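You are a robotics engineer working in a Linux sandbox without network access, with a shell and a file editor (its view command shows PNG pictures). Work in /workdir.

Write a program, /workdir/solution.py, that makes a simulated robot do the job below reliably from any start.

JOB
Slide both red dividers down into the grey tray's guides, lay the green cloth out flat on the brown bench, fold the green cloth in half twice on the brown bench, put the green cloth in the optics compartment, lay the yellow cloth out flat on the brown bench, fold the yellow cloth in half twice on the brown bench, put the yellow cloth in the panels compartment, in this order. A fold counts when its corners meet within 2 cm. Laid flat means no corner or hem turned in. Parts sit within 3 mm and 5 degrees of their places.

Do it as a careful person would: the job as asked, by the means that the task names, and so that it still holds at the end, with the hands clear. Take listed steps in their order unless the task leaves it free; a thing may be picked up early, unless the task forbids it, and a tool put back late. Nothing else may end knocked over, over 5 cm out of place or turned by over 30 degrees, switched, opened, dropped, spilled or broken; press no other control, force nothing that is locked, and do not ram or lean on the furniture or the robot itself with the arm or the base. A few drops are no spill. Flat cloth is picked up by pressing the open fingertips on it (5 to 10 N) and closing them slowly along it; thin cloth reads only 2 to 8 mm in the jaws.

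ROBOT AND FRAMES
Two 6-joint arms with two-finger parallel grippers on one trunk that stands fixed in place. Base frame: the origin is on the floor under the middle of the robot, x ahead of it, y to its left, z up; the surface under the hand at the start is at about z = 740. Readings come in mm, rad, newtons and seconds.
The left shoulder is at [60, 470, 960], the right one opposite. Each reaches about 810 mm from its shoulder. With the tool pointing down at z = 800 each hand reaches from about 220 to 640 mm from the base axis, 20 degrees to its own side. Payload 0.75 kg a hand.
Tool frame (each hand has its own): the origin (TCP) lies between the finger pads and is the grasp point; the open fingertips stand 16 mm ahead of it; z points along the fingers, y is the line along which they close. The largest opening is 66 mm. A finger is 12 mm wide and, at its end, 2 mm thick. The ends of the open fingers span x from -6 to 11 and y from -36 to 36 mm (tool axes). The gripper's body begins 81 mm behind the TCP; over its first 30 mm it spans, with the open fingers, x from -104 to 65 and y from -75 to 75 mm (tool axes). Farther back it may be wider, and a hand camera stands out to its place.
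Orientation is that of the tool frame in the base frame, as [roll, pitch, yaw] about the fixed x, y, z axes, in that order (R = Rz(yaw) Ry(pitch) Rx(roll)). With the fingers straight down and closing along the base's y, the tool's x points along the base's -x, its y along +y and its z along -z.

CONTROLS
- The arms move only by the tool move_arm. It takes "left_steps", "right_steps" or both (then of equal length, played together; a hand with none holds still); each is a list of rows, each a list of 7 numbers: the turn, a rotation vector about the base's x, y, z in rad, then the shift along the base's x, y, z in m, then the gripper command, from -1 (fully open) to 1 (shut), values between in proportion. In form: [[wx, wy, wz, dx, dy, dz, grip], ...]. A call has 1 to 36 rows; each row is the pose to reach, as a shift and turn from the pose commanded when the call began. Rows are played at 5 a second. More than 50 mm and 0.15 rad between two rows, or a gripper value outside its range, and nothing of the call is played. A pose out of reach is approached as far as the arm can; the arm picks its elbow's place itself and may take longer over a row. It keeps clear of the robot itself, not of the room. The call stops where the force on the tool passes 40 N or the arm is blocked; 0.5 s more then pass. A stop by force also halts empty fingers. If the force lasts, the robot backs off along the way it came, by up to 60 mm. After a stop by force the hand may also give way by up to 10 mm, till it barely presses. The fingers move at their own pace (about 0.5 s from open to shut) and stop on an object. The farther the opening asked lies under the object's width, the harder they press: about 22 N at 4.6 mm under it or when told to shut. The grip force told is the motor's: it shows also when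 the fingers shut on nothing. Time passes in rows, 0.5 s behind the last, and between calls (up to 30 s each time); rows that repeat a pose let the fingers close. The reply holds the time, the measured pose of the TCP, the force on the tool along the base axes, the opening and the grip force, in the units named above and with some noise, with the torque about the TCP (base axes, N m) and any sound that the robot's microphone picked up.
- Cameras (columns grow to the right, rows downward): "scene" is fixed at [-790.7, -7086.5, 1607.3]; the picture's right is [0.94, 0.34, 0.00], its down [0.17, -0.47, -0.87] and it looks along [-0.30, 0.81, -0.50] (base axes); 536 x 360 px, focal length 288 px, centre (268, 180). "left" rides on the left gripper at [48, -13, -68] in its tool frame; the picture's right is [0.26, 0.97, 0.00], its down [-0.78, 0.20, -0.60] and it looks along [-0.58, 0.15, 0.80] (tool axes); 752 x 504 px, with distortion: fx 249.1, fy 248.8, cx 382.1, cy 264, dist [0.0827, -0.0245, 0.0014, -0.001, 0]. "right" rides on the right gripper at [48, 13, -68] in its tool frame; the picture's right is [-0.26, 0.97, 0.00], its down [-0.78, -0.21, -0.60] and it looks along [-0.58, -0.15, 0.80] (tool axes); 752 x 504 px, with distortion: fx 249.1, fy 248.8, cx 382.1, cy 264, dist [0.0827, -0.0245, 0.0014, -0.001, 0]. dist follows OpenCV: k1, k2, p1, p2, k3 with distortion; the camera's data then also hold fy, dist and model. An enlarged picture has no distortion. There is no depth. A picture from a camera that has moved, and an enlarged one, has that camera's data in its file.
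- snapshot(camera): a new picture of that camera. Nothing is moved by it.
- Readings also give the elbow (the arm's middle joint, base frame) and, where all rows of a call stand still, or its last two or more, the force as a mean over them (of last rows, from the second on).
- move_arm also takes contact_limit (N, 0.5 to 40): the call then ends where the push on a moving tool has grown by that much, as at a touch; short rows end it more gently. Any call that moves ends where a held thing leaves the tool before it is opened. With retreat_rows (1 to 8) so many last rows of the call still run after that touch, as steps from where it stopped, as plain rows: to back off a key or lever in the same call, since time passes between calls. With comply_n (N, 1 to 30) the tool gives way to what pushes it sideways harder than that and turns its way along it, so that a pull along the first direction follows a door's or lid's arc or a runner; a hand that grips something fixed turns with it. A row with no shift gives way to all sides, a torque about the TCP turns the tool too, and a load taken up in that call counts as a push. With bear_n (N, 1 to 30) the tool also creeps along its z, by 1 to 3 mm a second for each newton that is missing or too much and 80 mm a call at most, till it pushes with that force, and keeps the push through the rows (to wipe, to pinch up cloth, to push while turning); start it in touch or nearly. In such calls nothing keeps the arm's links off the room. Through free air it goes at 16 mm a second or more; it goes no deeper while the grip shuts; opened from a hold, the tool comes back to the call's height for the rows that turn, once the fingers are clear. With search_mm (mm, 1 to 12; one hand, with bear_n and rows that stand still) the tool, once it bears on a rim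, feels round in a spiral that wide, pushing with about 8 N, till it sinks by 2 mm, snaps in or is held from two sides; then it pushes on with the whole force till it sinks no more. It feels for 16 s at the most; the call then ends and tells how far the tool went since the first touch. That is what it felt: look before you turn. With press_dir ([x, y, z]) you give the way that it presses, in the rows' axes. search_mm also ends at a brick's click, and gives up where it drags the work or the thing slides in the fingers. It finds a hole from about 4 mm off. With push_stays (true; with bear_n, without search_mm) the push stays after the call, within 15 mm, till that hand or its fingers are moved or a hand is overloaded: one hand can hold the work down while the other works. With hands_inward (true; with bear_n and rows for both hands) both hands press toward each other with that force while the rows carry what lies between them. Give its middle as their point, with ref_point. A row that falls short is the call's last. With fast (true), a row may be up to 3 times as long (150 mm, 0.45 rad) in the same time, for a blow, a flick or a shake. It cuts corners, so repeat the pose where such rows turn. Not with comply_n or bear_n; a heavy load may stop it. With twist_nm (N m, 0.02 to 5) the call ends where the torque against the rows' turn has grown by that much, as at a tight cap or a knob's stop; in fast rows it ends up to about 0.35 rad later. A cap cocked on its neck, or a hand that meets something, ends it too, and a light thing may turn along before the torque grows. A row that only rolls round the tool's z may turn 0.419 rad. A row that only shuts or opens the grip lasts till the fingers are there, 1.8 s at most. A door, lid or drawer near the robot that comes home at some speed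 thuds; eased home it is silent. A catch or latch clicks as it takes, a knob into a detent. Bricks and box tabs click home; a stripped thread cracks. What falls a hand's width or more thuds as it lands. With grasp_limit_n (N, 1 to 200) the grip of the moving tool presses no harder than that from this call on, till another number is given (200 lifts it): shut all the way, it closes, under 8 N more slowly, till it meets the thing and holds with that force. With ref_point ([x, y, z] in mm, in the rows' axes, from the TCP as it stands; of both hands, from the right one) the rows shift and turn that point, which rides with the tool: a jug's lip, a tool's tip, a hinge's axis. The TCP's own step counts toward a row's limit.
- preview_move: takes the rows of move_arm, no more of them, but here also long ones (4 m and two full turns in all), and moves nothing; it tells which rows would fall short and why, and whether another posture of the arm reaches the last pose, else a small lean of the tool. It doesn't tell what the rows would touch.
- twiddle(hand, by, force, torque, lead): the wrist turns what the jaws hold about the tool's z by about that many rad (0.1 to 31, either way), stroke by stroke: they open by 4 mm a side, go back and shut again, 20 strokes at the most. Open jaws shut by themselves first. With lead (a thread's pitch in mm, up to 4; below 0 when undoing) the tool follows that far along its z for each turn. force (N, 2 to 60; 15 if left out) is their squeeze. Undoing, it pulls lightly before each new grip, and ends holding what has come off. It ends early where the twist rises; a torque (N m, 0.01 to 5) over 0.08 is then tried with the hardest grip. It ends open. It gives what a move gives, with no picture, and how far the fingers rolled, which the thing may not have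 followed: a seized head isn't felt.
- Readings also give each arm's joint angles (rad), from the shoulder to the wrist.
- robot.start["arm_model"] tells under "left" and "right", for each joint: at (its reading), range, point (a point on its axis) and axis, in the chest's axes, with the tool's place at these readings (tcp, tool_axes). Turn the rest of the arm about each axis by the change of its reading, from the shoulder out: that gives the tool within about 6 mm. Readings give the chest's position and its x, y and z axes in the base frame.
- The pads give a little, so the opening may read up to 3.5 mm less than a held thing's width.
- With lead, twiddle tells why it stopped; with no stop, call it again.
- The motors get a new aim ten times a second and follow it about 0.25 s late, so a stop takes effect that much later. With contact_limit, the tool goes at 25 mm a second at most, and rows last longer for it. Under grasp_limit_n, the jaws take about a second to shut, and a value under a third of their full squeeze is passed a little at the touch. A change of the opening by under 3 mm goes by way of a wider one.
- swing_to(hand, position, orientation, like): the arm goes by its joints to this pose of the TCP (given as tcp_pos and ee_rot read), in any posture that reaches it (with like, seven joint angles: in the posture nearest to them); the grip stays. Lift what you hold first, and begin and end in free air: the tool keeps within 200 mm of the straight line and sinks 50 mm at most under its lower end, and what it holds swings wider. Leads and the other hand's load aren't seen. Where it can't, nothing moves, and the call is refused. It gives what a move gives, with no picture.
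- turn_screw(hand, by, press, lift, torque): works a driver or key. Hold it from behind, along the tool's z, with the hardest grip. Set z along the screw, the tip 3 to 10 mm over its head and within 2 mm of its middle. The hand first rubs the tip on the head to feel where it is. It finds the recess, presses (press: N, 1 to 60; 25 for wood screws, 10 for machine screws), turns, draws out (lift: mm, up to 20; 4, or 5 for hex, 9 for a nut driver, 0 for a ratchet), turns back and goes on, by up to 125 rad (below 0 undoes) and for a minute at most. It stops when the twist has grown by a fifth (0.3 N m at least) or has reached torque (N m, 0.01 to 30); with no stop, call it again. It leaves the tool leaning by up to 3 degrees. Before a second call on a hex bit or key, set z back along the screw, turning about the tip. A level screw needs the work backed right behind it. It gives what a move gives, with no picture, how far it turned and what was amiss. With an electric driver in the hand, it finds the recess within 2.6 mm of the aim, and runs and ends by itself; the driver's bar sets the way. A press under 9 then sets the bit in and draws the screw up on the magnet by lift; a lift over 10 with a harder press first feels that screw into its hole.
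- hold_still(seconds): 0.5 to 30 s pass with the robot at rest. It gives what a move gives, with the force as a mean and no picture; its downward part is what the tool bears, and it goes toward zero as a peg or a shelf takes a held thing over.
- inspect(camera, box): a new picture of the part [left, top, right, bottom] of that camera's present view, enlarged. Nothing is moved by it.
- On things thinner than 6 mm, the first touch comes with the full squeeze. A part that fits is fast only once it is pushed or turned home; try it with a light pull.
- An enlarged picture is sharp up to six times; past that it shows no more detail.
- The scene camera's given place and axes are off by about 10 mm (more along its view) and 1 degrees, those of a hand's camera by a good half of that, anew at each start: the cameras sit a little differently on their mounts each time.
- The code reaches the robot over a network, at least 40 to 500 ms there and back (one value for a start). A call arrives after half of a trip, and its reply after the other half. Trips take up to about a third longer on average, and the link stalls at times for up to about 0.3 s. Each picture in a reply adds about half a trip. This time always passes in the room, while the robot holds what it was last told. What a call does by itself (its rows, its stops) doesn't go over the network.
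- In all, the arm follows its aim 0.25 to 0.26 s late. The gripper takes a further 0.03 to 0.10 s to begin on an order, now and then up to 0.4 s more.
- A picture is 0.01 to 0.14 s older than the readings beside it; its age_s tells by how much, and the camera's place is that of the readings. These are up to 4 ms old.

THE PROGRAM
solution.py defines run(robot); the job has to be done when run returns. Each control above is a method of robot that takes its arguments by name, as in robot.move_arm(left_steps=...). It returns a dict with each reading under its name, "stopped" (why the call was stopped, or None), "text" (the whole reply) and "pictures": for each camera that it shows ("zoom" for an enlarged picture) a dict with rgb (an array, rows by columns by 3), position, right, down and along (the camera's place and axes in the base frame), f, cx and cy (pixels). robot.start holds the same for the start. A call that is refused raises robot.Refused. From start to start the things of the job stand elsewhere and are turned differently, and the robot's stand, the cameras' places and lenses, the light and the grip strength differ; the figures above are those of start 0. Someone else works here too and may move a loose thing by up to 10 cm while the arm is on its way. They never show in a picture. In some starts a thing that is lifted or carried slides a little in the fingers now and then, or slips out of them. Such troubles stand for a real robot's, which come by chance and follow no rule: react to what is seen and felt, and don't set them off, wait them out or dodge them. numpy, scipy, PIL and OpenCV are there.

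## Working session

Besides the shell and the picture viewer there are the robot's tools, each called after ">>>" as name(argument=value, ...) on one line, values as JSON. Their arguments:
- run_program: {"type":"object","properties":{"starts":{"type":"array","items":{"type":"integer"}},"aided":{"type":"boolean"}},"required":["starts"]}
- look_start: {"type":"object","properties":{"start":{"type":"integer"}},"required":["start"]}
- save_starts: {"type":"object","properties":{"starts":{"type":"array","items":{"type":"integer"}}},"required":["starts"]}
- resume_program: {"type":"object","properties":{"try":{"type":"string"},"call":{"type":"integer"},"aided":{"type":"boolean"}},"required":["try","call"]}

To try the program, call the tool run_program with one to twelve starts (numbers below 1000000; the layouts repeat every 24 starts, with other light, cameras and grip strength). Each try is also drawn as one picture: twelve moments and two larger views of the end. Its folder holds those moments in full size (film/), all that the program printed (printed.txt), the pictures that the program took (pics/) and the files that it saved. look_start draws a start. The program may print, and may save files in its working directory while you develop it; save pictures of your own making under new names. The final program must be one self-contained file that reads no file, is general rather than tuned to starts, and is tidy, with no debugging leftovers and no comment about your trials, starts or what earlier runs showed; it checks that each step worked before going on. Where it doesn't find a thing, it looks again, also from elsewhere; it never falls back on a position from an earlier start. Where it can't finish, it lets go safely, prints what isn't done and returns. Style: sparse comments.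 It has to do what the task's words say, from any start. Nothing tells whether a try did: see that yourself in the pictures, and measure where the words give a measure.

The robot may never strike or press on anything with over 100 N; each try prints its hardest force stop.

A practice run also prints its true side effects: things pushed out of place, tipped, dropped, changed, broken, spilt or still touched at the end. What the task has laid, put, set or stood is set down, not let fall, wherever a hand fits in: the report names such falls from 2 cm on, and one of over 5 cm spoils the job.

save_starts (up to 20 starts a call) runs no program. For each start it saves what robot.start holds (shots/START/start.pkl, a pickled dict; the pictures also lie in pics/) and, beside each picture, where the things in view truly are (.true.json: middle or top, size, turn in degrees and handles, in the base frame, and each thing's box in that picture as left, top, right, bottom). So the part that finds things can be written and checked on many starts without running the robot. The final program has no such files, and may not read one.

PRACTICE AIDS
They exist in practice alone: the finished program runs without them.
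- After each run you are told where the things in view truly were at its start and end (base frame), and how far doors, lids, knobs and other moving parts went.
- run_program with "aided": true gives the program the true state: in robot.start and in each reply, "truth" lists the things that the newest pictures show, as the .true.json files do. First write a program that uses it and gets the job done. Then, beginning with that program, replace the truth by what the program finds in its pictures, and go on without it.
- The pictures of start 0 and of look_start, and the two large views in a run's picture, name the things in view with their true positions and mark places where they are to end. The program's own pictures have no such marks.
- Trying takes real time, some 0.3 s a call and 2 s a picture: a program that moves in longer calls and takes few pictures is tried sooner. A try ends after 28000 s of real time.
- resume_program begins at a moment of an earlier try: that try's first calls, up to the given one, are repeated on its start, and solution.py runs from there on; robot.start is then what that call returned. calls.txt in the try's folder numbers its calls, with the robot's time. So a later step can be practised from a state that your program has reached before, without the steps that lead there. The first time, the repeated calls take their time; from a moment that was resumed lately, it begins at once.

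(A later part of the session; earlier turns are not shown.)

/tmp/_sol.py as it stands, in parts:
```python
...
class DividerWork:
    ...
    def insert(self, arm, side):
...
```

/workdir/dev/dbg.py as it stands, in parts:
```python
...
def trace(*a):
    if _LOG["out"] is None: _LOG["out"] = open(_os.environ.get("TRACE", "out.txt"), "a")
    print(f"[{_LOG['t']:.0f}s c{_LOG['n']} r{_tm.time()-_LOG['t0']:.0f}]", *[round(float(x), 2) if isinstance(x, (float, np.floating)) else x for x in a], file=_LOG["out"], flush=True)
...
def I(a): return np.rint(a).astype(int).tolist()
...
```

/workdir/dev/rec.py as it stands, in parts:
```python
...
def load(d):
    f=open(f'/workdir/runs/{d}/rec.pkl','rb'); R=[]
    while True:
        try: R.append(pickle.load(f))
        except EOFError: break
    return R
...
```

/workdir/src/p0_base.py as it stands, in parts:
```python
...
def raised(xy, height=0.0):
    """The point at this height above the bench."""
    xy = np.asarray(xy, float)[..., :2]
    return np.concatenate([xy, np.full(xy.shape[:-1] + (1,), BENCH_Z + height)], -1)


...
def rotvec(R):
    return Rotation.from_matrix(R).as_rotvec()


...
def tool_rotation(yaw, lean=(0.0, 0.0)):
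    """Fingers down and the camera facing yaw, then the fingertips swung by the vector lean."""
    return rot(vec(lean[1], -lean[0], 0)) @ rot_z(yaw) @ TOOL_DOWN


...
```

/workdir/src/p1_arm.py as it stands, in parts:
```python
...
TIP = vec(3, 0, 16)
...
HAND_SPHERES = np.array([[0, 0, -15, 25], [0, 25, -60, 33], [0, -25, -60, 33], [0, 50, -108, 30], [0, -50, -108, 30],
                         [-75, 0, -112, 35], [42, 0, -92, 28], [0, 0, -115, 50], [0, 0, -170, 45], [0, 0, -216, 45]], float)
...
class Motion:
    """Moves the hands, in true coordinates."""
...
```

```bash
cd /workdir; cat src/p9_cloth.py dev/x10.py dev/dbg.py
```

```text
CORNER_INSET = 22.0
# How deep a hem, the doubled cloth's end and the folded cloth are scooped, and how far they then stand out of the hand.
HEM_DEPTH, HEM_OVERHANG = 24.0, 13.0
END_DEPTH, END_OVERHANG = 30.0, 20.0
PACK_DEPTH, PACK_OVERHANG = 34.0, 22.0
END_SHARE = 0.5


class ClothWork:
    """Spreads, folds and stows one cloth."""

    def __init__(self, cell, colour, views):
        self.cell, self.colour, self.hands = cell, colour, Hands(cell)
        self.edge = cell.scene.bench.corners()[:, 0].min()
        self.where = Sheet(views, colour, cell.scene.bench.centre, reach=(400, 650), cell=4, height=10).centre
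        self.random = np.random.default_rng(0)

    def beside_tray(self, width):
        """The y nearest to the robot's middle at which something this wide lies clear of the tray."""
        return max(self.cell.scene.tray.corners()[:, 1].max() + 25 + width / 2, 0)

    @property
    def place(self):
        """The middle of the flat cloth."""
        return vec(max(self.edge + 17, 272) + CLOTH_SIDE / 2, self.beside_tray(CLOTH_SIDE))

    def look(self, reach=230):
        """The cloth as both cameras see it from above."""
        cell = self.cell
        for _ in range(3):
            target = raised(self.where)
            cell.go({arm: (*cell.viewpoint(arm, target), MAX_OPENING) for arm in cell.arms}, rest=1)
            around = raised(self.where + reach * direction(np.arange(8) * np.pi / 4))
            sheet = Sheet([cell.snap(arm, around if reach < 400 else None) for arm in cell.arms], self.colour, self.where)
            inside = norm(sheet.outline - self.where).max() < reach + 10
            self.where = sheet.centre
            if inside or sheet.sure.mean() > 0.97:
                break
            reach = 400
        trace_sheet(self, sheet)  #dbg
        return sheet

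    def on_bench(self, xy):
        return self.cell.scene.bench.clearance(xy) < -20 and xy[0] > 262

    def choose_pair(self, sheet, doubt):
        """Grips at the two tips that are most likely the ends of one hem."""
        tips, options = [tip for tip in sheet.tips() if sheet.sure[tip.index]][:7], []
        for a, b in permutations(tips, 2):
            length, stray = norm(b.xy - a.xy), sheet.waviness(a, b)
            along, grips = unit(b.xy - a.xy), [tip_grip(a), tip_grip(b)]
            worth = (0.4 + 0.6 * length / CLOTH_SIDE) * (length > 130)
            if stray < 14 and abs(length - CLOTH_SIDE) < 24:
                worth = 5 - (stray + abs(length - CLOTH_SIDE)) / 20 - 2 * np.abs(vec(a.angle, b.angle) - 1.65).max()
                if min(a.angle, b.angle) > 1.2 and (sheet.cover > 0.7 or self.random.random() > 3 * doubt):
                    grips = [scoop(xy, -across(along), HEM_DEPTH)
                             for xy in (a.xy + CORNER_INSET * along, b.xy - CORNER_INSET * along)]
                elif sheet.cover < 0.7:
                    # A square corner of a doubled cloth may be two corners.
                    grips = [top_grip(tip) if tip.angle > 1.2 else tip_grip(tip) for tip in (a, b)]
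            worth *= a.cornerness * b.cornerness * np.exp(doubt * self.random.normal())
            if worth > 0 and all(self.on_bench(grip.xy) for grip in grips):
                options.append((worth, grips, length))
        for worth, grips, length in sorted(options, key=lambda option: -option[0])[:10]:
            choices = [dict(zip(self.cell.arms, order)) for order in (grips, grips[::-1])
                       if unit(order[0].xy - order[1].xy)[1] > -0.35]
            plans = [(plan[0], choice) for choice in choices for plan in [self.hands.plan(choice)] if plan]
            if plans:
                trace("pair", worth, length, [(g.xy.round().tolist(), g.opening) for g in grips])  #dbg
                return min(plans, key=lambda plan: plan[0])[1]
        return None

    def lay(self, grips, sheet):
        """Lifts the cloth with both hands and lays it down toward the robot."""
        cell, hands = self.cell, self.hands
        by_hem = grips[cell.left].scoops
        hands.take(grips, sheet if by_hem else None)
        trace_cloth(self, "took")  #dbg
        near = self.place[0] - CLOTH_SIDE / 2 + HEM_OVERHANG if by_hem else max(self.edge + 55, 300)
        far = self.place[0] + CLOTH_SIDE / 2 + 40
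        yaws = hands.lift_pair(raised((far, self.place[1]), CLOTH_SIDE + 5))
        hands.check_hold(grips)
        if by_hem:
            yaws = {arm: yaw - wrap(yaw - np.pi / 2, np.pi) for arm, yaw in yaws.items()}
        else:
            hands.stretch()
            hands.check_hold(grips)
        span = norm(cell.left.tip - cell.right.tip)
        y = self.beside_tray(span + 2 * CORNER_INSET)
        way = [(far, CLOTH_SIDE + 5, 0), (far - 35, CLOTH_SIDE - 35, 0), (far - 150, 110, 0.3), (near + 45, 40, 0.6),
               (near + 15, 16, 0.6), (near, 10, 0.6)]
        hands.move_pair([hands.pair_poses(raised((x, y), height), span, yaws, lean=(lean, 0)) for x, height, lean in way],
                        step=18, rest=1)
        trace_cloth(self, "laid")  #dbg
        hands.release(cell.arms, vec(-1, 0), 12)
        self.where = vec(self.place[0], y)

    def lift_by_tip(self, sheet, arm, missed=0):
        """Takes a tip with one hand, or a heap by its middle, and lifts the cloth clear of the bench."""
        tips = sorted(sheet.tips(), key=lambda tip: -tip.cornerness * norm(tip.xy - sheet.centre) * self.random.uniform(1, 1.3))
        grips = [(top_grip if missed % 2 or tip.angle > 1.3 else tip_grip)(tip) for tip in tips]
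        heap = [Grip(xy, across(direction(arm.bearing(xy))), 60, 0.3)
                for xy in [sheet.centre] + [(sheet.centre + tip.xy) / 2 for tip in tips]]
        for grip in heap + grips if missed > 1 else grips + heap:
            if self.on_bench(grip.xy) and self.hands.plan({arm: grip}):
                break
        else:
            raise Failure(f"the {self.colour} cloth is out of reach")
        self.hands.take({arm: grip})
        inward = arm.shoulder[:2] + direction(arm.bearing(arm.tip)) * np.clip(norm((arm.tip - arm.shoulder)[:2]), 330, 560)
        inward[0] = max(inward[0], self.edge + 60)
        self.cell.move({arm: [self.hands.held_pose(arm, raised(arm.tip, 170), *yaw_and_lean(arm.pose[1])),
                              self.hands.held_pose(arm, raised(inward, 365), arm.bearing(arm.tip))]}, step=30)
        self.hands.check_hold([arm])

    def draw_out(self, arm):
        """Lays the cloth that hangs from this hand out in a line that both hands reach."""
        cell, hands, way = self.cell, self.hands, vec(0, arm.side)
        start = vec(self.place[0] - 5, self.beside_tray(200) - 85 if arm is cell.left else self.beside_tray(400) + 130)
        top = raised(start, 365)
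        cell.move({arm: [hands.held_pose(arm, raised(arm.tip, 365), arm.bearing(arm.tip)), hands.held_pose(arm, top, arm.bearing(top))],
                   cell.other(arm): [(*cell.viewpoint(cell.other(arm), raised(start, 110), height=300, back=350), MAX_OPENING)]},
                  step=30, rest=3)
        hands.check_hold([arm])
        length = np.clip(hang_length(cell.snap(cell.other(arm)), self.colour, arm.tip), 170, 360)
        trace("hang", length)  #dbg
        path = [(0, min(length + 15, 365)), (25, length - 20), (0.6 * length, 0.42 * length), (length, 30), (length + 25, 8)]
        cell.move({arm: [hands.held_pose(arm, raised(start + way * far, height), arm.bearing(start), -0.4 * way * far / length)
                         for far, height in path]}, step=22, rest=1)
        hands.release([arm], way)
        self.where = start + way * (length / 2 + 25)

    def make_room(self, other_cloth):
        """Moves this cloth out of the way of the work on the other one."""
        cell, arm = self.cell, self.cell.left
        zones = [Box(raised(self.place), np.eye(3), [165, 175, 1]), Box(raised(self.place + [-20, 140]), np.eye(3), [90, 200, 1])]
        for attempt in range(5):
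            sheet = self.look()
            if min(zone.clearance(sheet.outline).min() for zone in zones) > 15 - 10 * attempt:
                return
            grid = Plan(cell.scene.bench.centre, (350, 600), 15).xy.reshape(-1, 2)
            grid = grid[np.abs(norm(grid - arm.shoulder[:2]) - 490) < 130]
            room = np.min([zone.clearance(grid) for zone in zones]
                          + [norm(grid - other_cloth) - 90, -cell.scene.bench.clearance(grid)], 0)
            goal = grid[np.argmax(np.minimum(room, 150) - 0.05 * norm(grid - self.place))]
            trace("park", goal, room.max())  #dbg
            try:
                self.lift_by_tip(sheet, arm, attempt)
                cell.move({arm: [self.hands.held_pose(arm, raised(goal, height), arm.bearing(goal))
                                 for height in (365, 365, 365, 200, 20)]}, step=22, rest=1)
                self.where = goal
            except Failure as failure:
                trace("FAIL", failure)  #dbg
            self.put_down()

    def lies_flat(self, sheet):
        corners = quadrangle(sheet.outline)
        gaps = norm(sheet.outline[:, None] - corners).min(0)
        return sheet.cover > 0.955 and np.abs(side_lengths(corners) - CLOTH_SIDE).max() < 10 and gaps.max() < 7 \
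            and norm(sheet.centre - self.place) < 25

    def spread(self):
        """Lifts and lays the cloth till it lies flat."""
        cell, best, stale, missed = self.cell, 0.0, 0, 0
        for _ in range(24):
            sheet = self.look()
            if sheet.cover > 0.9 and self.lies_flat(sheet):
                return sheet
            best, stale = (sheet.cover, 0) if sheet.cover > best + 0.03 else (best, stale + 1)
            overhangs = cell.scene.bench.clearance(sheet.outline).max() > -3 and sheet.cover < 0.8
            try:
                grips = None if overhangs or stale > 3 or sheet.cover < 0.27 else self.choose_pair(sheet, 0.12 * stale)
                if grips:
                    self.lay(grips, sheet)
                else:
                    arm = cell.left if sheet.centre[1] > -60 else cell.right
                    self.lift_by_tip(sheet, arm, missed + overhangs)
                    self.draw_out(arm)
                    best = 0.0
                missed = 0
            except Failure as failure:
                trace("FAIL", failure)  #dbg
                missed += 1
                self.put_down()
        raise Failure(f"the {self.colour} cloth doesn't lie flat")

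    def put_down(self):
        """Lowers whatever the hands hold to the bench, and lets go."""
        cell, hands = self.cell, self.hands
        holding = [arm for arm in cell.arms if hands.holds(arm)]
        with suppress(Failure):
            if len(holding) == 1 and holding[0].tip[2] > BENCH_Z + 150:
                return self.draw_out(holding[0])
        if holding:
            self.where = np.mean([arm.tip[:2] for arm in holding], 0)
            with suppress(Failure):
                cell.move({arm: [hands.held_pose(arm, raised(arm.tip, 14), *yaw_and_lean(arm.pose[1]))] for arm in holding}, step=22)
        cell.let_go()

    def turn_over(self, goals, lean):
        """Carries the held edge in an arc, like a page, till the hands are at these points; lets go there."""
        cell, hands, paths = self.cell, self.hands, {}
        for arm, goal in goals.items():
            start, (yaw, leaning) = arm.tip[:2], yaw_and_lean(arm.pose[1])
            way, half = unit(goal - start), norm(goal - start) / 2
            mirrored = yaw - 2 * wrap(yaw - heading(across(way)), np.pi)
            last = np.clip(leaning @ across(way), -0.3, 0.3) * across(way) - lean * way
            arc = [(0.125, 0.35 * half), (0.3, 0.58 * half), (0.5, 0.8 * half), (0.7, 0.58 * half), (0.875, 0.33 * half), (1, 10)]
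            paths[arm] = [hands.held_pose(arm, raised(start + share * (goal - start), height), yaw + share * (mirrored - yaw),
                                          leaning + share * (last - leaning), wanted=0.3) for share, height in arc]
        cell.move(paths, step=14, rest=1)
        hands.check_hold(goals)
        cell.settle({arm: path[-1] for arm, path in paths.items()}, within=2, tries=1)
        trace_cloth(self, "turned")  #dbg
        hands.release(goals, way)

    def first_fold(self, sheet):
        """Lays the far hem on the near one."""
        far_left, near_left, near_right, far_right = quadrangle(sheet.outline)
        far, near = unit(far_left - far_right), unit(near_left - near_right)
        left, right = self.cell.arms
        self.hands.take({left: scoop(far_left - CORNER_INSET * far, -across(far), HEM_DEPTH),
                         right: scoop(far_right + CORNER_INSET * far, -across(far), HEM_DEPTH)}, sheet)
        trace_cloth(self, "took")  #dbg
        self.turn_over({left: near_left - CORNER_INSET * near - HEM_OVERHANG * across(near),
                        right: near_right + CORNER_INSET * near - HEM_OVERHANG * across(near)}, 0.6)
        self.where = (near_left + near_right) / 2 - across(near) * CLOTH_SIDE / 4

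    def second_fold(self, sheet):
        """Draws the doubled cloth within the left hand's reach and lays its left end on the right one."""
        cell, arm = self.cell, self.cell.left
        far_left, near_left, near_right, far_right = quadrangle(sheet.outline)
        outward = unit(near_left + far_left - near_right - far_right)
        self.hands.take({arm: scoop(near_left + END_SHARE * (far_left - near_left), outward, END_DEPTH)}, sheet)
        trace_cloth(self, "took")  #dbg
        goal = near_right + END_SHARE * (far_right - near_right) + END_OVERHANG * outward
        draw = next(d for d in range(0, 200, 10) if norm(goal + d * outward - arm.shoulder[:2]) < 590)
        if draw:
            cell.move({arm: [(raised(arm.tip[:2] + (draw + 10) * outward, 20), arm.pose[1])]}, step=10, rest=1)
            trace_cloth(self, f"drawn {draw}")  #dbg
        self.turn_over({arm: goal + draw * outward}, 0.0)
        self.where = goal + (draw + CLOTH_SIDE / 4 - END_OVERHANG) * outward

    def stow(self, sheet, goal):
        """Takes the folded cloth by its far edge and lays it into the compartment."""
        cell, hands, arm = self.cell, self.hands, self.cell.right
        far_left, _, _, far_right = quadrangle(sheet.outline)
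        outward, way = across(unit(far_right - far_left)), -cell.scene.tray.R[:2, 1] * np.sign(cell.scene.tray.R[1, 1])
        hands.take({arm: scoop((far_left + far_right) / 2, outward, PACK_DEPTH)}, sheet)
        trace_cloth(self, "took")  #dbg
        start, (yaw, lean) = arm.tip[:2], yaw_and_lean(arm.pose[1])
        length, turned = CLOTH_SIDE / 2 - PACK_OVERHANG, yaw + wrap(heading(way) - heading(outward))
        end = goal + way * (CLOTH_SIDE / 4 - PACK_OVERHANG)
        over = end - way * (length + 10)
        path = [(start - outward * 0.3 * length, 0.6 * length, yaw, lean), (start - outward * 0.7 * length, length + 15, yaw, lean),
                (start - outward * 0.7 * length, length + 60, yaw, lean), (over, length + 60, turned, 0 * way), (over, length + 15, turned, 0 * way)]
        cell.move({arm: [hands.held_pose(arm, raised(xy, height), *turn) for xy, height, *turn in path]}, step=16, rest=2)
        trace_cloth(self, "hanging")  #dbg
        hands.check_hold([arm])
        path = [(over + way * 15, length - 10, 0), (end - way * 0.45 * length, 0.5 * length, 0.2), (end - way * 8, 28, 0.35), (end, 17, 0.35)]
        cell.move({arm: [hands.held_pose(arm, raised(xy, height), turned, -way * lean) for xy, height, lean in path]}, step=10, rest=1)
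        trace_cloth(self, "laid")  #dbg
        hands.release([arm], way, 0)
def run(robot):
    c=Cell(robot); views=c.survey(); trace_start(robot,c)
    views=[views[i] for i in (0,1,8,9,14,15,16,17)]
    DividerWork(c,views).run()
    c.let_go()
    g,y=ClothWork(c,'green',views),ClothWork(c,'yellow',views)
    y.make_room(g.where)
    for k,w in enumerate((g,y)):
        sheet=w.spread(); trace('RES flat',spread_of(w.colour))
        try:
            w.first_fold(sheet); sheet=w.look(190); trace('RES F1',spread_of(w.colour))
            w.second_fold(sheet); sheet=w.look(150); trace('RES F2',spread_of(w.colour))
            t=c.scene.tray; goal=sorted([t.centre[:2]+s*112*t.R[:2,0] for s in (1,-1)],key=lambda p:p[0])[k]
            w.stow(sheet,goal); c.look_into_tray(); trace('RES stow',spread_of(w.colour)); trace_truth('END '+str(I(goal)),w.colour)
        except Failure as f: trace('RES FAIL',f); w.put_down(); return
    c.let_go()
import pickle as _pk, time as _tm, os as _os
np.set_printoptions(precision=2, suppress=True, linewidth=200)
_LOG = {"t": 0.0, "n": 0, "t0": _tm.time(), "pics": 0, "out": None, "truth": None}
def trace(*a):
    if _LOG["out"] is None: _LOG["out"] = open(_os.environ.get("TRACE", "out.txt"), "a")
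    print(f"[{_LOG['t']:.0f}s c{_LOG['n']} r{_tm.time()-_LOG['t0']:.0f}]", *[round(float(x), 2) if isinstance(x, (float, np.floating)) else x for x in a], file=_LOG["out"], flush=True)
def _rec(*a):
    with open("rec.pkl", "ab") as f: _pk.dump(a, f)
def trace_call(steps, options):
    _rec("call", steps, options)
def trace_reply(m, reply):
    _LOG["t"] = reply["time_s"]; _LOG["n"] += 1
    _rec("reply", {k: v for k, v in reply.items() if k != "pictures"})
    if reply["stopped"]: trace("STOP", reply["stopped"][:110])
    for line in reply["text"].splitlines():
        if "sound" in line or "heard" in line or "short" in line or "reach" in line: trace("TEXT", line[:200])
def trace_view(view, reply, tag):
    _LOG["n"] += 1; _LOG["pics"] += 1; _LOG["truth"] = reply.get("truth")
    view.id = _LOG["n"]
    _rec("view", _LOG["n"], tag, view.arm.name, dict(K=view.K, dist=view.dist, told=view.told, p=view.p, R=view.R, q=view.arm.q, width=view.width, mount=view.arm.mount), reply.get("truth"))
def truth(name):
    return [t for t in _LOG["truth"] or [] if t["name"] == name]
def trace_image(name, im):
    cv2.imwrite(f"d_{_LOG['n']:04d}_{name}.png", im)
def trace_box(view, *boxes):
    im = view.rgb[..., ::-1].copy()
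    for box, col in zip(boxes[::-1], [(0, 255, 0), (255, 200, 0)]):
        c = box.corners()
        for i, j in box.outline(view.p):
            px = view.project(np.linspace(c[i], c[j], 20)); cv2.polylines(im, [np.rint(px * 16).astype(np.int32)], False, col, 1, cv2.LINE_AA, 4)
    cv2.imwrite(f"d_{_LOG['n']:04d}_box.jpg", im)
def true_cloth(colour):
    t = truth(colour + ' cloth')
    return (np.array(t[0]['own_corners']) + _LOG.get('off', 0), t[0]['lies_open'], t[0]['top_z']) if t else None
def trace_truth(tag, colour):
    t = true_cloth(colour)
    trace(tag, *([(t[0] - [0, 0, 740]).round().astype(int).tolist(), t[1], t[2] - 740] if t else ['no truth']))
def trace_cloth(work, tag):
    if not _LOG.get('aided'): return
    c = work.cell
    arms = [a for a in c.arms if a.opening == 0] or c.arms
    c.snap(arms[0])
    trace_truth(tag + ' ' + ' '.join(f"{a.name[0]}{(a.tip - [0, 0, 740]).round().astype(int).tolist()}w{a.width}" for a in arms), work.colour)
def trace_sheet(work, sh):
    ims = []
    for v in sh.views:
        px = v.project(raised(sh.plan.xy, 2)).astype(np.float32)
        ims.append(cv2.remap(v.rgb[..., ::-1], px[..., 0], px[..., 1], cv2.INTER_LINEAR))
    im = np.max(ims, 0).copy()
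    cv2.polylines(im, [np.rint(sh.plan.cells(sh.outline)).astype(np.int32)], True, (255, 255, 255), 1)
    for t in sh.tips()[:7]: cv2.circle(im, tuple(int(x) for x in sh.plan.cells(t.xy)), int(2 + 4 * t.cornerness), (0, 0, 255), 1)
    t = true_cloth(work.colour)
    if t:
        for p in t[0]: cv2.drawMarker(im, tuple(int(x) for x in sh.plan.cells(p)), (255, 0, 0), cv2.MARKER_CROSS, 7, 1)
    cx, cy = np.clip(sh.plan.cells(sh.centre).astype(int), 150, im.shape[0] - 150)
    cv2.imwrite(f"d_{_LOG['n']:04d}_sheet.jpg", np.rot90(im[cy - 150:cy + 150, cx - 150:cx + 150][::-1], 1))
    try:
        q = quadrangle(sh.outline)
        trace(f"look {work.colour} area {sh.cover:.3f} sure {sh.sure.mean():.2f} sides", side_lengths(q).round(), 'gaps', norm(sh.outline[:, None] - q).min(0).round(1), q.round().astype(int).tolist())
    except Exception as e: trace('look', sh.cover, repr(e))
    trace_truth('   truth', work.colour)
def trace_start(robot, c):
    b = [t for t in robot.start.get('truth', []) if t['name'] == 'brown bench']
    _LOG['aided'] = 'truth' in robot.start
    if b: _LOG['off'] = np.r_[c.scene.bench.centre[:2] - b[0]['top'][:2], 0]
    _pk.dump(({a.name: (a.errors, a.mount, a.told_mount) for a in c.arms}, [(b.centre, b.R, b.half) for b in (c.scene.bench, c.scene.tray)], _LOG.get('off')), open('state.pkl', 'wb'))
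class _Proxy:
    def __init__(s, robot, start): s.r, s.start = robot, start
    def __getattr__(s, k): return getattr(s.r, k)
def resumed(robot, base):
    st = int(base.split('start')[-1])
    c = Cell(_Proxy(robot, _pk.load(open(f'/workdir/shots/{st}/start.pkl', 'rb'))))
    arms, boxes, _LOG['off'] = _pk.load(open(f'/workdir/runs/{base}/state.pkl', 'rb'))
    _LOG['aided'] = True
    for a in c.arms:
        a.errors, a.mount, a.told_mount = arms[a.name]; a.read(robot.start); a.aimed = a.fine_q
        a.opening = 0 if a.width < 14 else a.width
    c.scene = Scene.__new__(Scene); c.scene.bench, c.scene.tray = [Box(*b) for b in boxes]
    _pk.dump((arms, boxes, _LOG['off']), open('state.pkl', 'wb'))
    return c
def next_job():
    L = open('/workdir/dev/queue.txt').read().splitlines()
    open('/workdir/dev/queue.txt', 'w').write('\n'.join(L[1:]))
    return L[0]
def result(*a):
    print(_os.path.basename(_os.getcwd()), *a, file=open('/workdir/dev/results.txt', 'a'), flush=True)

def I(a): return np.rint(a).astype(int).tolist()
def spread_of(colour):
    t = true_cloth(colour)
    if t is None: return 'no truth'
    p = t[0]; d = norm(p[:, None] - p)
    return f"max {d.max():.0f} pairs {np.sort(d[np.triu_indices(4, 1)])[:2].round()} open {t[1]} top {t[2] - 740}"
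```

```bash
cd /workdir; cat src/p4_cell.py
```

```text
TRAVEL_HEIGHT = 110.0


def survey_pose(arm, x, y, z, yaw, lean):
    tip = vec(x, y * arm.side, z)
    bearing = arm.bearing(tip)
    return tip, tool_rotation(bearing + arm.side * yaw, lean * direction(bearing))


class Cell(Motion):
    """The robot at its bench: looking, and getting about safely."""

    def __init__(self, robot):
        super().__init__(robot)
        self.scene = None

    def snap(self, arm, around=None):
        """A picture of the arm's camera; given points, only the part that holds them, enlarged."""
        box = None
        if around is not None:
            blank = View(self.robot.start["pictures"][arm.name], arm)
            blank.told = arm.read_p + arm.read_R @ arm.told_mount[0], arm.read_R @ arm.told_mount[1]
            blank.place()
            pixels, size = blank.project(around), np.array(blank.rgb.shape[1::-1])
            zoom = np.clip((size / np.ptp(pixels, axis=0)).min(), 1, 5)
            corner = np.clip((pixels.min(0) + pixels.max(0) - size / zoom) / 2, 0, size - size / zoom)
            box = [int(c) for c in np.r_[corner, corner + size / zoom]] if zoom > 1.3 else None
        reply = self.robot.inspect(camera=arm.name, box=box) if box else self.robot.snapshot(camera=arm.name)
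        if not box:
            arm.follow(reply["pictures"][arm.name])
        view = View(reply["pictures"]["zoom" if box else arm.name], arm)
        trace_view(view, reply, "zoom" if box else "snap")  #dbg
        return view

    def survey(self):
        """Looks round from several postures and fits the scene and the arms' errors."""
        views = []
        for shift in (0.0, 0.3):
            for x, y, z, yaw, lean in SURVEY_POSES:
                self.move({arm: [survey_pose(arm, x, y, z, yaw - shift, lean)] for arm in self.arms}, rest=1)
                views += [self.snap(arm) for arm in self.arms]
            try:
                self.scene = Scene(self.arms, views)
            except Failure as failure:
                print(failure)
                continue
            if self.scene.misfit < 0.0015 and self.scene.support > 0.6:
                for view in views:
                    view.place()
                return views
        raise Failure("the bench and the tray couldn't be measured")

    def rest_pose(self, arm):
        tip = vec(330, 330 * arm.side, BENCH_Z + 240)
        return tip, tool_rotation(arm.bearing(tip))

    def park(self, arm):
        if norm(arm.tip - self.rest_pose(arm)[0]) > 30:
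            self.go({arm: self.rest_pose(arm)})

    def route(self, arm, tip, R, *opening, height=TRAVEL_HEIGHT):
        """Waypoints that rise to a safe height, cross, and come down to the pose."""
        here, now = arm.pose
        path, level = [], BENCH_Z + height
        if norm(tip[:2] - here[:2]) > 40 or norm(rotvec(R @ now.T)) > 0.5:
            if here[2] < level - 10:
                path.append((raised(here, height), now))
            if tip[2] < level - 10:
                path.append((raised(tip, height), R, *opening))
        return path + [(tip, R, *opening)]

    def go(self, goals, height=TRAVEL_HEIGHT, **options):
        routes = {arm: self.route(arm, *goal, height=height) for arm, goal in goals.items()}
        if not self.move(routes, **options):
            trace("go stopped")  #dbg
            self.move({arm: [(arm.tip + 30 * UP, arm.pose[1])] for arm in goals})
            if not self.move({arm: self.route(arm, *goal, height=height + 30) for arm, goal in goals.items()}, **options):
                raise Failure("an arm is blocked on its way")

    def viewpoint(self, arm, target, height=430.0, back=230.0):
        """A pose with the camera this high and about this far back, the target clear of the fingers."""
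        sight = unit(vec(-0.27, 0.11 * arm.side, 0.96))
        for extra in range(0, 500, 20):
            way = direction(arm.bearing(target))
            eye = raised(target[:2] - way * (back + extra), height)
            pitch = np.arctan2(back + extra, eye[2] - target[2]) - np.arctan2(-sight[0], sight[2])
            R = tool_rotation(heading(way), pitch * way) @ rot(vec(np.arcsin(sight[1]), 0, 0))
            tip = eye + R @ (TIP - arm.mount[0])
            if arm.ease(tip, R) > 0.3:
                return tip, R
            if norm(eye[:2] - arm.shoulder[:2]) < 330:
                break
        return self.rest_pose(arm)

    def let_go(self):
        """Opens both hands where they are and draws them up and back."""
        for arm in self.arms:
            if arm.opening < 25:
                self.set_opening({arm: 28}, rows=2)
        self.go({arm: (*self.rest_pose(arm), MAX_OPENING) for arm in self.arms})

    def look_round(self):
        """Pictures of the whole working part of the bench."""
        views = []
        for x, y, z, yaw, lean in (SURVEY_POSES[i] for i in (0, 4, 7, 8)):
            self.go({arm: survey_pose(arm, x, y, z, yaw, lean) + (MAX_OPENING,) for arm in self.arms}, rest=1)
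            views += [self.snap(arm) for arm in self.arms]
        self.scene.track_tray(views, self.scene.sketch_tray(views))
        return views

    def look_into_tray(self):
        """Two pictures from over the tray's middle, facing either way across it."""
        arm, views = self.right, []
        for _ in range(3):
            for way in sorted((1, -1), key=lambda way: way * (arm.pose[1][:, 0] @ self.scene.tray.R[:, 1])):
                facing = way * self.scene.tray.R[:2, 1]
                tip = raised(self.scene.tray.centre[:2] - 50 * facing - 13 * across(facing), 150)
                R = arm.reaching(tip, heading(facing), lean=-0.15 * facing)
                if R is None:
                    raise Failure("the tray is out of reach")
                self.go({arm: (tip, R, MAX_OPENING)}, rest=1)
                views.append(self.snap(arm))
            if self.scene.track_tray(views[-2:]) < 15:
                break
        return views[-2:]
```

```bash
cd /workdir; grep -n "c14[0-9] " runs/033_start2/out.txt | cut -c1-250 | head -20; grep -h "TEXT" runs/033_*/out.txt | cut -c1-260 | head -20; cat shots/0/pics/000_left.true.json | head -80
```

```text
70:[284s c140 r401] laid l[304, 138, 16]w1.7 r[309, -76, 21]w1.9 [[548, -96, 13], [553, 157, 10], [296, 153, 31], [304, -83, 27]] 0.97 31.0
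71:[286s c141 r404] TEXT left hand out of reach, approached as far as the arm can: row 1 (row 1: the arm would meet the robot's body; short by 6.0 mm and 0.017 rad)
72:[287s c142 r407] TEXT left hand out of reach, approached as far as the arm can: row 1 (row 1: the arm would meet the robot's body; short by 8.0 mm and 0.0 rad)
73:[287s c142 r407] TEXT right hand out of reach, approached as far as the arm can: row 1 (row 1: the arm would meet the robot's body; short by 4.0 mm and 0.0 rad)
74:[291s c145 r412] look green area 1.057 sure 1.00 sides [263. 268. 262. 264.] gaps [ 1.3  2.5 10.   5.3] [[552, 158], [289, 161], [289, -107], [551, -106]]
75:[291s c145 r412]    truth [[548, -96, 13], [553, 157, 10], [288, 159, 5], [290, -96, 3]] 0.99 13.0
76:[291s c145 r412] pair 1.86 257.83 [([298.0, 136.0], 32.0), ([303.0, -78.0], 32.0)]
77:[297s c147 r417] shift [-1.66  0.93] 0.4
78:[297s c148 r418] shift [-1.38  0.41] 0.52
[390s c190 r656] TEXT left hand out of reach, approached as far as the arm can: row 2 (row 2: the arm would meet the robot's body; short by 7.0 mm and 0.0 rad)
[391s c191 r657] TEXT left hand out of reach, approached as far as the arm can: row 1 (row 1: the arm would meet the robot's body; short by 31.0 mm and 0.0 rad)
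[394s c194 r661] TEXT left hand out of reach, approached as far as the arm can: row 1 (row 1: the arm would meet the robot's body; short by 23.0 mm and 0.0 rad)
[396s c196 r663] TEXT left hand out of reach, approached as far as the arm can: row 1 (row 1: the arm would meet the robot's body; short by 37.0 mm and 0.017 rad)
[396s c197 r664] TEXT left hand out of reach, approached as far as the arm can: row 1 (row 1: the arm would meet the robot's body; short by 31.0 mm and 0.0 rad)
[399s c200 r667] TEXT left hand out of reach, approached as far as the arm can: row 1 (row 1: the arm would meet the robot's body; short by 13.0 mm and 0.0 rad)
[492s c247 r882] TEXT left hand out of reach, approached as far as the arm can: row 23 (row 23: the arm would meet the robot's body; short by 3.0 mm and 0.0 rad)
[494s c249 r886] TEXT left hand out of reach, approached as far as the arm can: row 1 (row 1: the arm would meet the robot's body; short by 8.0 mm and 0.017 rad)
[495s c250 r888] TEXT left hand out of reach, approached as far as the arm can: row 1 (row 1: the arm would meet the robot's body; short by 9.0 mm and 0.0 rad)
[496s c251 r890] TEXT left hand out of reach, approached as far as the arm can: row 1 (row 1: the arm would meet the robot's body; short by 32.0 mm and 0.0 rad)
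[499s c254 r893] TEXT left hand out of reach, approached as far as the arm can: row 1 (row 1: the arm would meet the robot's body; short by 25.0 mm and 0.017 rad)
[610s c301 r1070] TEXT left hand out of reach, approached as far as the arm can: row 1 (row 1: the arm would meet the robot's body; short by 7.0 mm and 0.017 rad)
[612s c302 r1072] TEXT left hand out of reach, approached as far as the arm can: row 1 (row 1: the arm would meet the robot's body; short by 8.0 mm and 0.0 rad)
[612s c303 r1074] TEXT left hand out of reach, approached as far as the arm can: row 1 (row 1: the arm would meet the robot's body; short by 30.0 mm and 0.0 rad)
[615s c306 r1079] TEXT left hand out of reach, approached as far as the arm can: row 1 (row 1: the arm would meet the robot's body; short by 25.0 mm and 0.017 rad)
[685s c337 r1242] TEXT left hand out of reach, approached as far as the arm can: row 1 (row 1: the arm would meet the robot's body; short by 6.0 mm and 0.0 rad)
[720s c356 r1315] TEXT left hand out of reach, approached as far as the arm can: row 3 (row 3: the arm would meet the robot's body; short by 5.0 mm and 0.0 rad)
[721s c357 r1317] TEXT left hand out of reach, approached as far as the arm can: row 1 (row 1: the arm would meet the robot's body; short by 8.0 mm and 0.017 rad)
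[722s c358 r1319] TEXT left hand out of reach, approached as far as the arm can: row 1 (row 1: the arm would meet the robot's body; short by 23.0 mm and 0.0 rad)
[722s c358 r1319] TEXT right hand out of reach, approached as far as the arm can: row 1 (row 1: the arm would meet the robot's body; short by 28.0 mm and 0.0 rad)
{"time_s": 0.0, "things": [{"name": "divider", "centre": [439.0, 32.0, 762.0], "size": [179.0, 12.0, 44.0], "yaw": -54.0, "tilt": 0, "foot_top_z": [740.0, 784.0], "box": [86, 87, 237, 175]}, {"name": "divider", "centre": [332.0, -16.0, 762.0], "size": [179.0, 12.0, 44.0], "yaw": 86.0, "tilt": 0, "foot_top_z": [740.0, 784.0], "box": [-35, -47, 195, 61]}, {"name": "green cloth", "centre": [424.0, 390.0, 760.0], "corners": [[363.0, 345.0, 754.0], [472.0, 311.0, 743.0], [512.0, 434.0, 744.0], [399.0, 474.0, 743.0]], "top_z": 794.0, "own_corners": [[414.0, 370.0, 741.0], [377.0, 331.0, 744.0], [416.0, 279.0, 756.0], [491.0, 452.0, 741.0]], "lies_open": 0.3, "box": [369, 124, 505, 236]}, {"name": "brown bench", "top": [635.0, 50.0, 740.0], "size": [1180.0, 680.0], "yaw": -90.0}, {"name": "yellow cloth", "centre": [626.0, 289.0, 758.0], "corners": [[574.0, 374.0, 743.0], [645.0, 192.0, 741.0], [685.0, 252.0, 747.0], [618.0, 392.0, 741.0]], "top_z": 795.0, "own_corners": [[574.0, 374.0, 743.0], [599.0, 297.0, 741.0], [616.0, 204.0, 741.0], [611.0, 346.0, 760.0]], "lies_open": 0.22, "box": [301, 257, 410, 310]}, {"name": "panels compartment", "top": [639.0, -260.0, 744.0], "size": [176.0, 166.0], "yaw": -90.0}, {"name": "cloth tray", "centre": [527.0, -260.0, 757.0], "size": [188.0, 402.0, 34.0], "yaw": -90.0, "tilt": 0, "foot_top_z": [740.0, 774.0], "box": [-67, -34, 72, 275]}]}
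```

```bash
cd /workdir; cat > dev/x11.py <<'EOF'
import re
def run(robot):
    c=Motion(robot); arm=c.left; out=[]
    p0,R0=arm.read_p,arm.read_R
    first=True
    for yaw in (-2.4,-1.57,-0.8,0,0.8):
      for lean in ((0,0),(0.3,-0.2),(0.6,-0.2),(0.6,-0.5),(0,-0.6)):
        for y in (-60,40,110,200,330):
          for h in (10,200):
            R=tool_rotation(yaw,lean); xs=np.arange(400,140,-10.)
            rows=[[*map(float,np.r_[rotvec(R@R0.T),(raised((x,y),h)-R@TIP-p0)/1000]),-1.0] for x in xs]
            try: r=robot.preview_move(left_steps=rows)
            except robot.Refused as e: trace('refused',e); continue
            if first: trace(r['text']); first=False
            out.append((yaw,lean,y,h,r['text']))
    _pk.dump(out,open('prev.pkl','wb'))
EOF
python dev/build.py dev/x11.py; cat dev/build.py | head -30
```

```text
built 2000 lines
import sys,glob,re
def build(final=False,extra=None,upto=None):
    parts=sorted(glob.glob('/workdir/src/p*.py'))
    txt=[open(p).read().rstrip()+'\n' for p in parts]
    if final:
        s='\n\n'.join(txt)
        return ''.join(l for l in s.splitlines(True) if not l.rstrip().endswith('#dbg'))
    s='\n\n'.join(txt)+'\n\n'+open('/workdir/dev/dbg.py').read()
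    for e in extra or []: s+='\n\n'+open(e).read()
    if extra: s+='\n\n_run=run\ndef run(robot):\n    import traceback\n    try: _run(robot)\n    except Exception as e: trace("CRASH",traceback.format_exc()); print("CRASH",repr(e)[:100])\n'
    return s
if __name__=='__main__':
    a=sys.argv[1:]
    s=build('--final' in a,[x for x in a if not x.startswith('--')])
    compile(s,'solution.py','exec'); open('/workdir/solution.py','w').write(s); print('built',len(s.splitlines()),'lines')
```

>>> run_program(starts=[2], aided=true)

```text
start 2: the program ran to its end; ended at 44 s after 250 calls; force stops 0; side effects: none; picture: runs/034_start2/film.png
truly, at the start (base frame, mm): divider middle [332.0, 27.0, 762.0], turned -128.0 degrees; divider middle [565.0, 40.0, 762.0], turned 172.0 degrees; green cloth middle [329.0, 439.0, 757.0], its own corners [[324.0, 431.0, 740.0], [302.0, 369.0, 769.0], [338.0, 326.0, 742.0], [394.0, 522.0, 742.0]], 29% lying open; brown bench top [585.0, 100.0, 740.0], turned -90.0 degrees; optics compartment top [365.0, -210.0, 744.0], turned -90.0 degrees; yellow cloth middle [524.0, 314.0, 759.0], its own corners [[449.0, 371.0, 745.0], [516.0, 328.0, 740.0], [550.0, 214.0, 741.0], [478.0, 325.0, 759.0]], 24% lying open; panels compartment top [589.0, -210.0, 744.0], turned -90.0 degrees
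truly, at the end (base frame, mm): divider middle [332.0, 27.0, 762.0], turned -128.0 degrees; divider middle [565.0, 40.0, 762.0], turned 172.0 degrees; green cloth middle [329.0, 439.0, 757.0], its own corners [[324.0, 431.0, 740.0], [302.0, 369.0, 769.0], [338.0, 326.0, 742.0], [394.0, 522.0, 742.0]], 29% lying open; brown bench top [585.0, 100.0, 740.0], turned -90.0 degrees; optics compartment top [365.0, -210.0, 744.0], turned -90.0 degrees; yellow cloth middle [524.0, 314.0, 759.0], its own corners [[449.0, 371.0, 745.0], [516.0, 328.0, 740.0], [550.0, 214.0, 741.0], [478.0, 325.0, 759.0]], 24% lying open; panels compartment top [589.0, -210.0, 744.0], turned -90.0 degrees
```

```bash
cd /workdir; head -c 1500 runs/034_start2/out.txt; python - <<'EOF'
import pickle,re
o=pickle.load(open('/workdir/runs/034_start2/prev.pkl','rb'))
print(len(o))
for i in (0,31,45,77): print(o[i][:4],o[i][4][:700],'\n')
EOF
```

```text
[0s c0 r0] left hand would fall short: row 1, 2, 3, 4, 5, 6, 18, 19, 20, 21, 22, 23, 24, 25, 26 (row 1: joint 2 at its end (1 is at the shoulder); short by 41.0 mm and 0.209 rad; no clear posture reaches the last pose from here)
250
(-2.4, (0, 0), -60, 10) left hand would fall short: row 1, 2, 3, 4, 5, 6, 18, 19, 20, 21, 22, 23, 24, 25, 26 (row 1: joint 2 at its end (1 is at the shoulder); short by 41.0 mm and 0.209 rad; no clear posture reaches the last pose from here) 

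(-2.4, (0.6, -0.5), -60, 200) every row is in reach 

(-2.4, (0, -0.6), 110, 200) every row is in reach 

(-1.57, (0.6, -0.2), 200, 200) every row is in reach 
```

```bash
cd /workdir; python - <<'EOF'
import pickle,re
o=pickle.load(open('/workdir/runs/034_start2/prev.pkl','rb'))
import collections
T=collections.OrderedDict()
for yaw,lean,y,h,t in o:
    m=re.search(r'row ([\d, ]+) \(row (\d+): ([^;]*);',t)
    if not m: s='ok'
    else:
        rows=[int(x) for x in m.group(1).split(',')]
        # last contiguous block
        k=rows[-1]
        while k-1 in rows: k-=1
        s=(f"{400-10*(k-1)}" if rows[-1]==26 else f"[{400-10*(k-1)}..{400-10*(rows[-1]-1)}]")+('B' if 'body' in m.group(3) else 'j' if 'joint' in m.group(3) else '?')
    T.setdefault((yaw,lean,h),[]).append(s)
for k,v in T.items(): print(k,*[x.rjust(12) for x in v])
EOF
```

```text
(-2.4, (0, 0), 10)         230j         230B         230B         230B         230B
(-2.4, (0, 0), 200)  [400..280]?           ok           ok           ok           ok
(-2.4, (0.3, -0.2), 10)         260B         260B         260B         260B         310j
(-2.4, (0.3, -0.2), 200)           ok           ok           ok           ok           ok
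(-2.4, (0.6, -0.2), 10)         330B         330B         330B         330B         330B
(-2.4, (0.6, -0.2), 200)           ok           ok           ok           ok           ok
(-2.4, (0.6, -0.5), 10)         330B         330B         330B         330j         400?
(-2.4, (0.6, -0.5), 200)           ok           ok           ok           ok         160B
(-2.4, (0, -0.6), 10)         240B         240B         240j         330j         400j
(-2.4, (0, -0.6), 200)           ok           ok           ok           ok           ok
(-1.57, (0, 0), 10)         230j         230B         230B         230B         230B
(-1.57, (0, 0), 200)  [400..280]?           ok           ok           ok           ok
(-1.57, (0.3, -0.2), 10)         270B         270B         270B         270B         290j
(-1.57, (0.3, -0.2), 200)           ok           ok           ok           ok           ok
(-1.57, (0.6, -0.2), 10)         300B         300B         300B         300B         300?
(-1.57, (0.6, -0.2), 200)           ok           ok           ok           ok           ok
(-1.57, (0.6, -0.5), 10)         300B         300B         300B         300?         400?
(-1.57, (0.6, -0.5), 200)           ok           ok           ok           ok           ok
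(-1.57, (0, -0.6), 10)         240B         240B         240B         240B         240B
(-1.57, (0, -0.6), 200)           ok           ok           ok           ok           ok
(-0.8, (0, 0), 10)         230j         230B         230B         230B         230B
(-0.8, (0, 0), 200)  [400..280]?           ok           ok           ok           ok
(-0.8, (0.3, -0.2), 10)         260B         260B         260B         260B         260j
(-0.8, (0.3, -0.2), 200)           ok           ok           ok           ok           ok
(-0.8, (0.6, -0.2), 10)         290B         290B         290B         290B         290?
(-0.8, (0.6, -0.2), 200)           ok           ok           ok           ok           ok
(-0.8, (0.6, -0.5), 10)         290B         290B         290B         290?         400j
(-0.8, (0.6, -0.5), 200)           ok           ok           ok           ok           ok
(-0.8, (0, -0.6), 10)         230B         230B         230B         230B         230B
(-0.8, (0, -0.6), 200)           ok           ok           ok           ok           ok
(0, (0, 0), 10)         190j         190B         190B         190B         190B
(0, (0, 0), 200)  [400..280]?           ok           ok           ok           ok
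(0, (0.3, -0.2), 10)         260B         260B         260B         260B         260B
(0, (0.3, -0.2), 200)           ok           ok           ok           ok           ok
(0, (0.6, -0.2), 10)         280B         280B         280B         280B         400?
(0, (0.6, -0.2), 200)           ok           ok           ok           ok           ok
(0, (0.6, -0.5), 10)         280B         400j         400?         400?         280B
(0, (0.6, -0.5), 200)           ok           ok           ok           ok         160B
(0, (0, -0.6), 10)         220B         220B         220B         220B         220B
(0, (0, -0.6), 200)           ok           ok           ok           ok           ok
(0.8, (0, 0), 10)         230j         230B         230B         230B         230B
(0.8, (0, 0), 200)  [400..280]?           ok           ok           ok           ok
(0.8, (0.3, -0.2), 10)         260B         260B         260B         260B         260j
(0.8, (0.3, -0.2), 200)           ok           ok           ok           ok           ok
(0.8, (0.6, -0.2), 10)         280B         280B         370j         400j         280B
(0.8, (0.6, -0.2), 200)           ok           ok           ok           ok           ok
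(0.8, (0.6, -0.5), 10)         370j         400?         400?         400?         280B
(0.8, (0.6, -0.5), 200)           ok           ok         170j         150j         160B
(0.8, (0, -0.6), 10)         230B         230B         230B         230B         230B
(0.8, (0, -0.6), 200)           ok           ok           ok           ok           ok
```

```bash
cd /workdir; cat dev/sol.py; cat > /tmp/t.py <<'EOF'
import sys; sys.path.insert(0,'/workdir/dev')
from sol import *
import pickle,re
o=pickle.load(open('/workdir/runs/034_start2/prev.pkl','rb'))
for yaw,lean,y,h,t in o:
    if y!=40 or h!=10: continue
    m=re.search(r'row ([\d, ]+) \(row (\d+): ([^;]*);',t)
    if 'body' not in m.group(3): continue
    rows=[int(x) for x in m.group(1).split(',')]
    x=400-10*(rows[0]-1); R=tool_rotation(yaw,lean)
    c=raised((x,y),h)+HAND_SPHERES[:,:3]@R.T
    print(yaw,lean,x,I(c[:,0]-HAND_SPHERES[:,3]),I(c[-3:,2]))
EOF
python /tmp/t.py
```

```text
import os; os.environ.setdefault('TRACE','/tmp/tr.txt'); open(os.environ['TRACE'],'w').close()
import build as _b
open('/tmp/_sol.py','w').write(_b.build())
exec(compile(open('/tmp/_sol.py').read(),'/tmp/_sol.py','exec'))
__all__=[k for k in globals() if not k.startswith('__')]
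-2.4 (0, 0) 230 [205, 214, 180, 234, 166, 140, 233, 180, 185, 185] [865, 920, 966]
-2.4 (0.3, -0.2) 260 [231, 225, 194, 229, 167, 138, 235, 176, 165, 152] [858, 909, 952]
-2.4 (0.6, -0.2) 330 [297, 276, 250, 265, 214, 184, 278, 216, 190, 164] [843, 887, 924]
-2.4 (0.6, -0.5) 330 [297, 276, 253, 264, 219, 181, 282, 218, 193, 168] [832, 871, 903]
-2.4 (0, -0.6) 240 [215, 224, 190, 244, 176, 150, 243, 190, 195, 195] [845, 890, 928]
-1.57 (0, 0) 230 [205, 222, 172, 250, 150, 195, 202, 180, 185, 185] [865, 920, 966]
-1.57 (0.3, -0.2) 270 [241, 243, 195, 256, 161, 200, 216, 186, 175, 162] [858, 909, 952]
-1.57 (0.6, -0.2) 300 [267, 254, 213, 251, 168, 198, 223, 186, 160, 134] [843, 887, 924]
-1.57 (0.6, -0.5) 300 [267, 255, 214, 253, 170, 194, 228, 188, 163, 138] [832, 871, 903]
-1.57 (0, -0.6) 240 [215, 232, 182, 260, 160, 205, 212, 190, 195, 195] [845, 890, 928]
-0.8 (0, 0) 230 [205, 215, 179, 236, 164, 247, 173, 180, 185, 185] [865, 920, 966]
-0.8 (0.3, -0.2) 260 [231, 227, 192, 234, 163, 240, 178, 176, 165, 152] [858, 909, 952]
-0.8 (0.6, -0.2) 290 [257, 239, 208, 231, 168, 232, 188, 176, 150, 124] [843, 887, 924]
-0.8 (0.6, -0.5) 290 [257, 242, 207, 236, 167, 230, 192, 178, 153, 128] [832, 871, 903]
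-0.8 (0, -0.6) 230 [205, 215, 179, 236, 164, 247, 173, 180, 185, 185] [845, 890, 928]
0 (0, 0) 190 [165, 157, 157, 160, 160, 230, 120, 140, 145, 145] [865, 920, 966]
0 (0.3, -0.2) 260 [231, 210, 209, 200, 197, 264, 165, 176, 165, 152] [858, 909, 952]
0 (0.6, -0.2) 280 [247, 215, 212, 192, 187, 244, 166, 166, 140, 114] [843, 887, 924]
0 (0, -0.6) 220 [195, 187, 187, 190, 190, 260, 150, 170, 175, 175] [845, 890, 928]
0.8 (0, 0) 230 [205, 179, 215, 164, 236, 247, 173, 180, 185, 185] [865, 920, 966]
0.8 (0.3, -0.2) 260 [231, 193, 226, 165, 232, 244, 176, 176, 165, 152] [858, 909, 952]
0.8 (0.6, -0.2) 280 [247, 200, 227, 162, 217, 228, 174, 166, 140, 114] [843, 887, 924]
0.8 (0, -0.6) 230 [205, 179, 215, 164, 236, 247, 173, 180, 185, 185] [845, 890, 928]
```

```bash
cd /workdir; ls runs/033_start2/pics | sed -n 1,400p | grep -n "14[3-6]" | head; ls runs/033_start2/d_014*; sed -n 140,150p runs/033_start2/calls.txt | cut -c1-150; cat dev/mont.py
```

```text
85:146_left.json
86:146_left.png
runs/033_start2/d_0145_sheet.jpg
140 284.5 s snapshot
141 286.0 s move_arm
142 287.4 s move_arm
143 290.6 s move_arm
144 290.8 s inspect
145 291.0 s inspect
146 297.0 s move_arm
147 297.2 s snapshot
148 297.5 s snapshot
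149 299.0 s move_arm
150 300.5 s move_arm
import sys,glob,cv2,numpy as np,os
def mont(files,out='/tmp/a.png',cols=3,w=600):
    ims=[]
    for f in files:
        im=cv2.imread(f); h=int(w*504/752)
        k=min(w/im.shape[1],h/im.shape[0]); im=cv2.resize(im,None,fx=k,fy=k,interpolation=cv2.INTER_AREA)
        c=np.zeros((h,w,3),np.uint8); c[:min(h,im.shape[0]),:min(w,im.shape[1])]=im[:h,:w]
        cv2.putText(c,os.path.basename(f)[:-4],(4,16),0,0.5,(0,0,0),3); cv2.putText(c,os.path.basename(f)[:-4],(4,16),0,0.5,(255,255,255),1); ims.append(c)
    while len(ims)%cols: ims.append(np.zeros_like(ims[0]))
    cv2.imwrite(out,np.vstack([np.hstack(ims[i:i+cols]) for i in range(0,len(ims),cols)]))
if __name__=='__main__':
    cols=int(sys.argv[1]); w=int(sys.argv[2]); mont(sys.argv[3:],cols=cols,w=w)
```

```bash
cd /workdir; ls runs/033_start2/pics | grep "^1[34]"; python dev/mont.py 2 750 runs/033_start2/pics/14[34]_*.png runs/033_start2/d_0145_sheet.jpg
```

```text
132_right.json
132_right.png
138_zoom.json
138_zoom.png
139_zoom.json
139_zoom.png
146_left.json
146_left.png[ WARN:0@0.010] global loadsave.cpp:275 findDecoder imread_('runs/033_start2/pics/14[34]_*.png'): can't open/read file: check file path/integrity
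Traceback (most recent call last):
  File "/workdir/dev/mont.py", line 12, in <module>
    cols=int(sys.argv[1]); w=int(sys.argv[2]); mont(sys.argv[3:],cols=cols,w=w)
                                               ~~~~^^^^^^^^^^^^^^^^^^^^^^^^^^^^
  File "/workdir/dev/mont.py", line 6, in mont
    k=min(w/im.shape[1],h/im.shape[0]); im=cv2.resize(im,None,fx=k,fy=k,interpolation=cv2.INTER_AREA)
            ^^^^^^^^
AttributeError: 'NoneType' object has no attribute 'shape'
```

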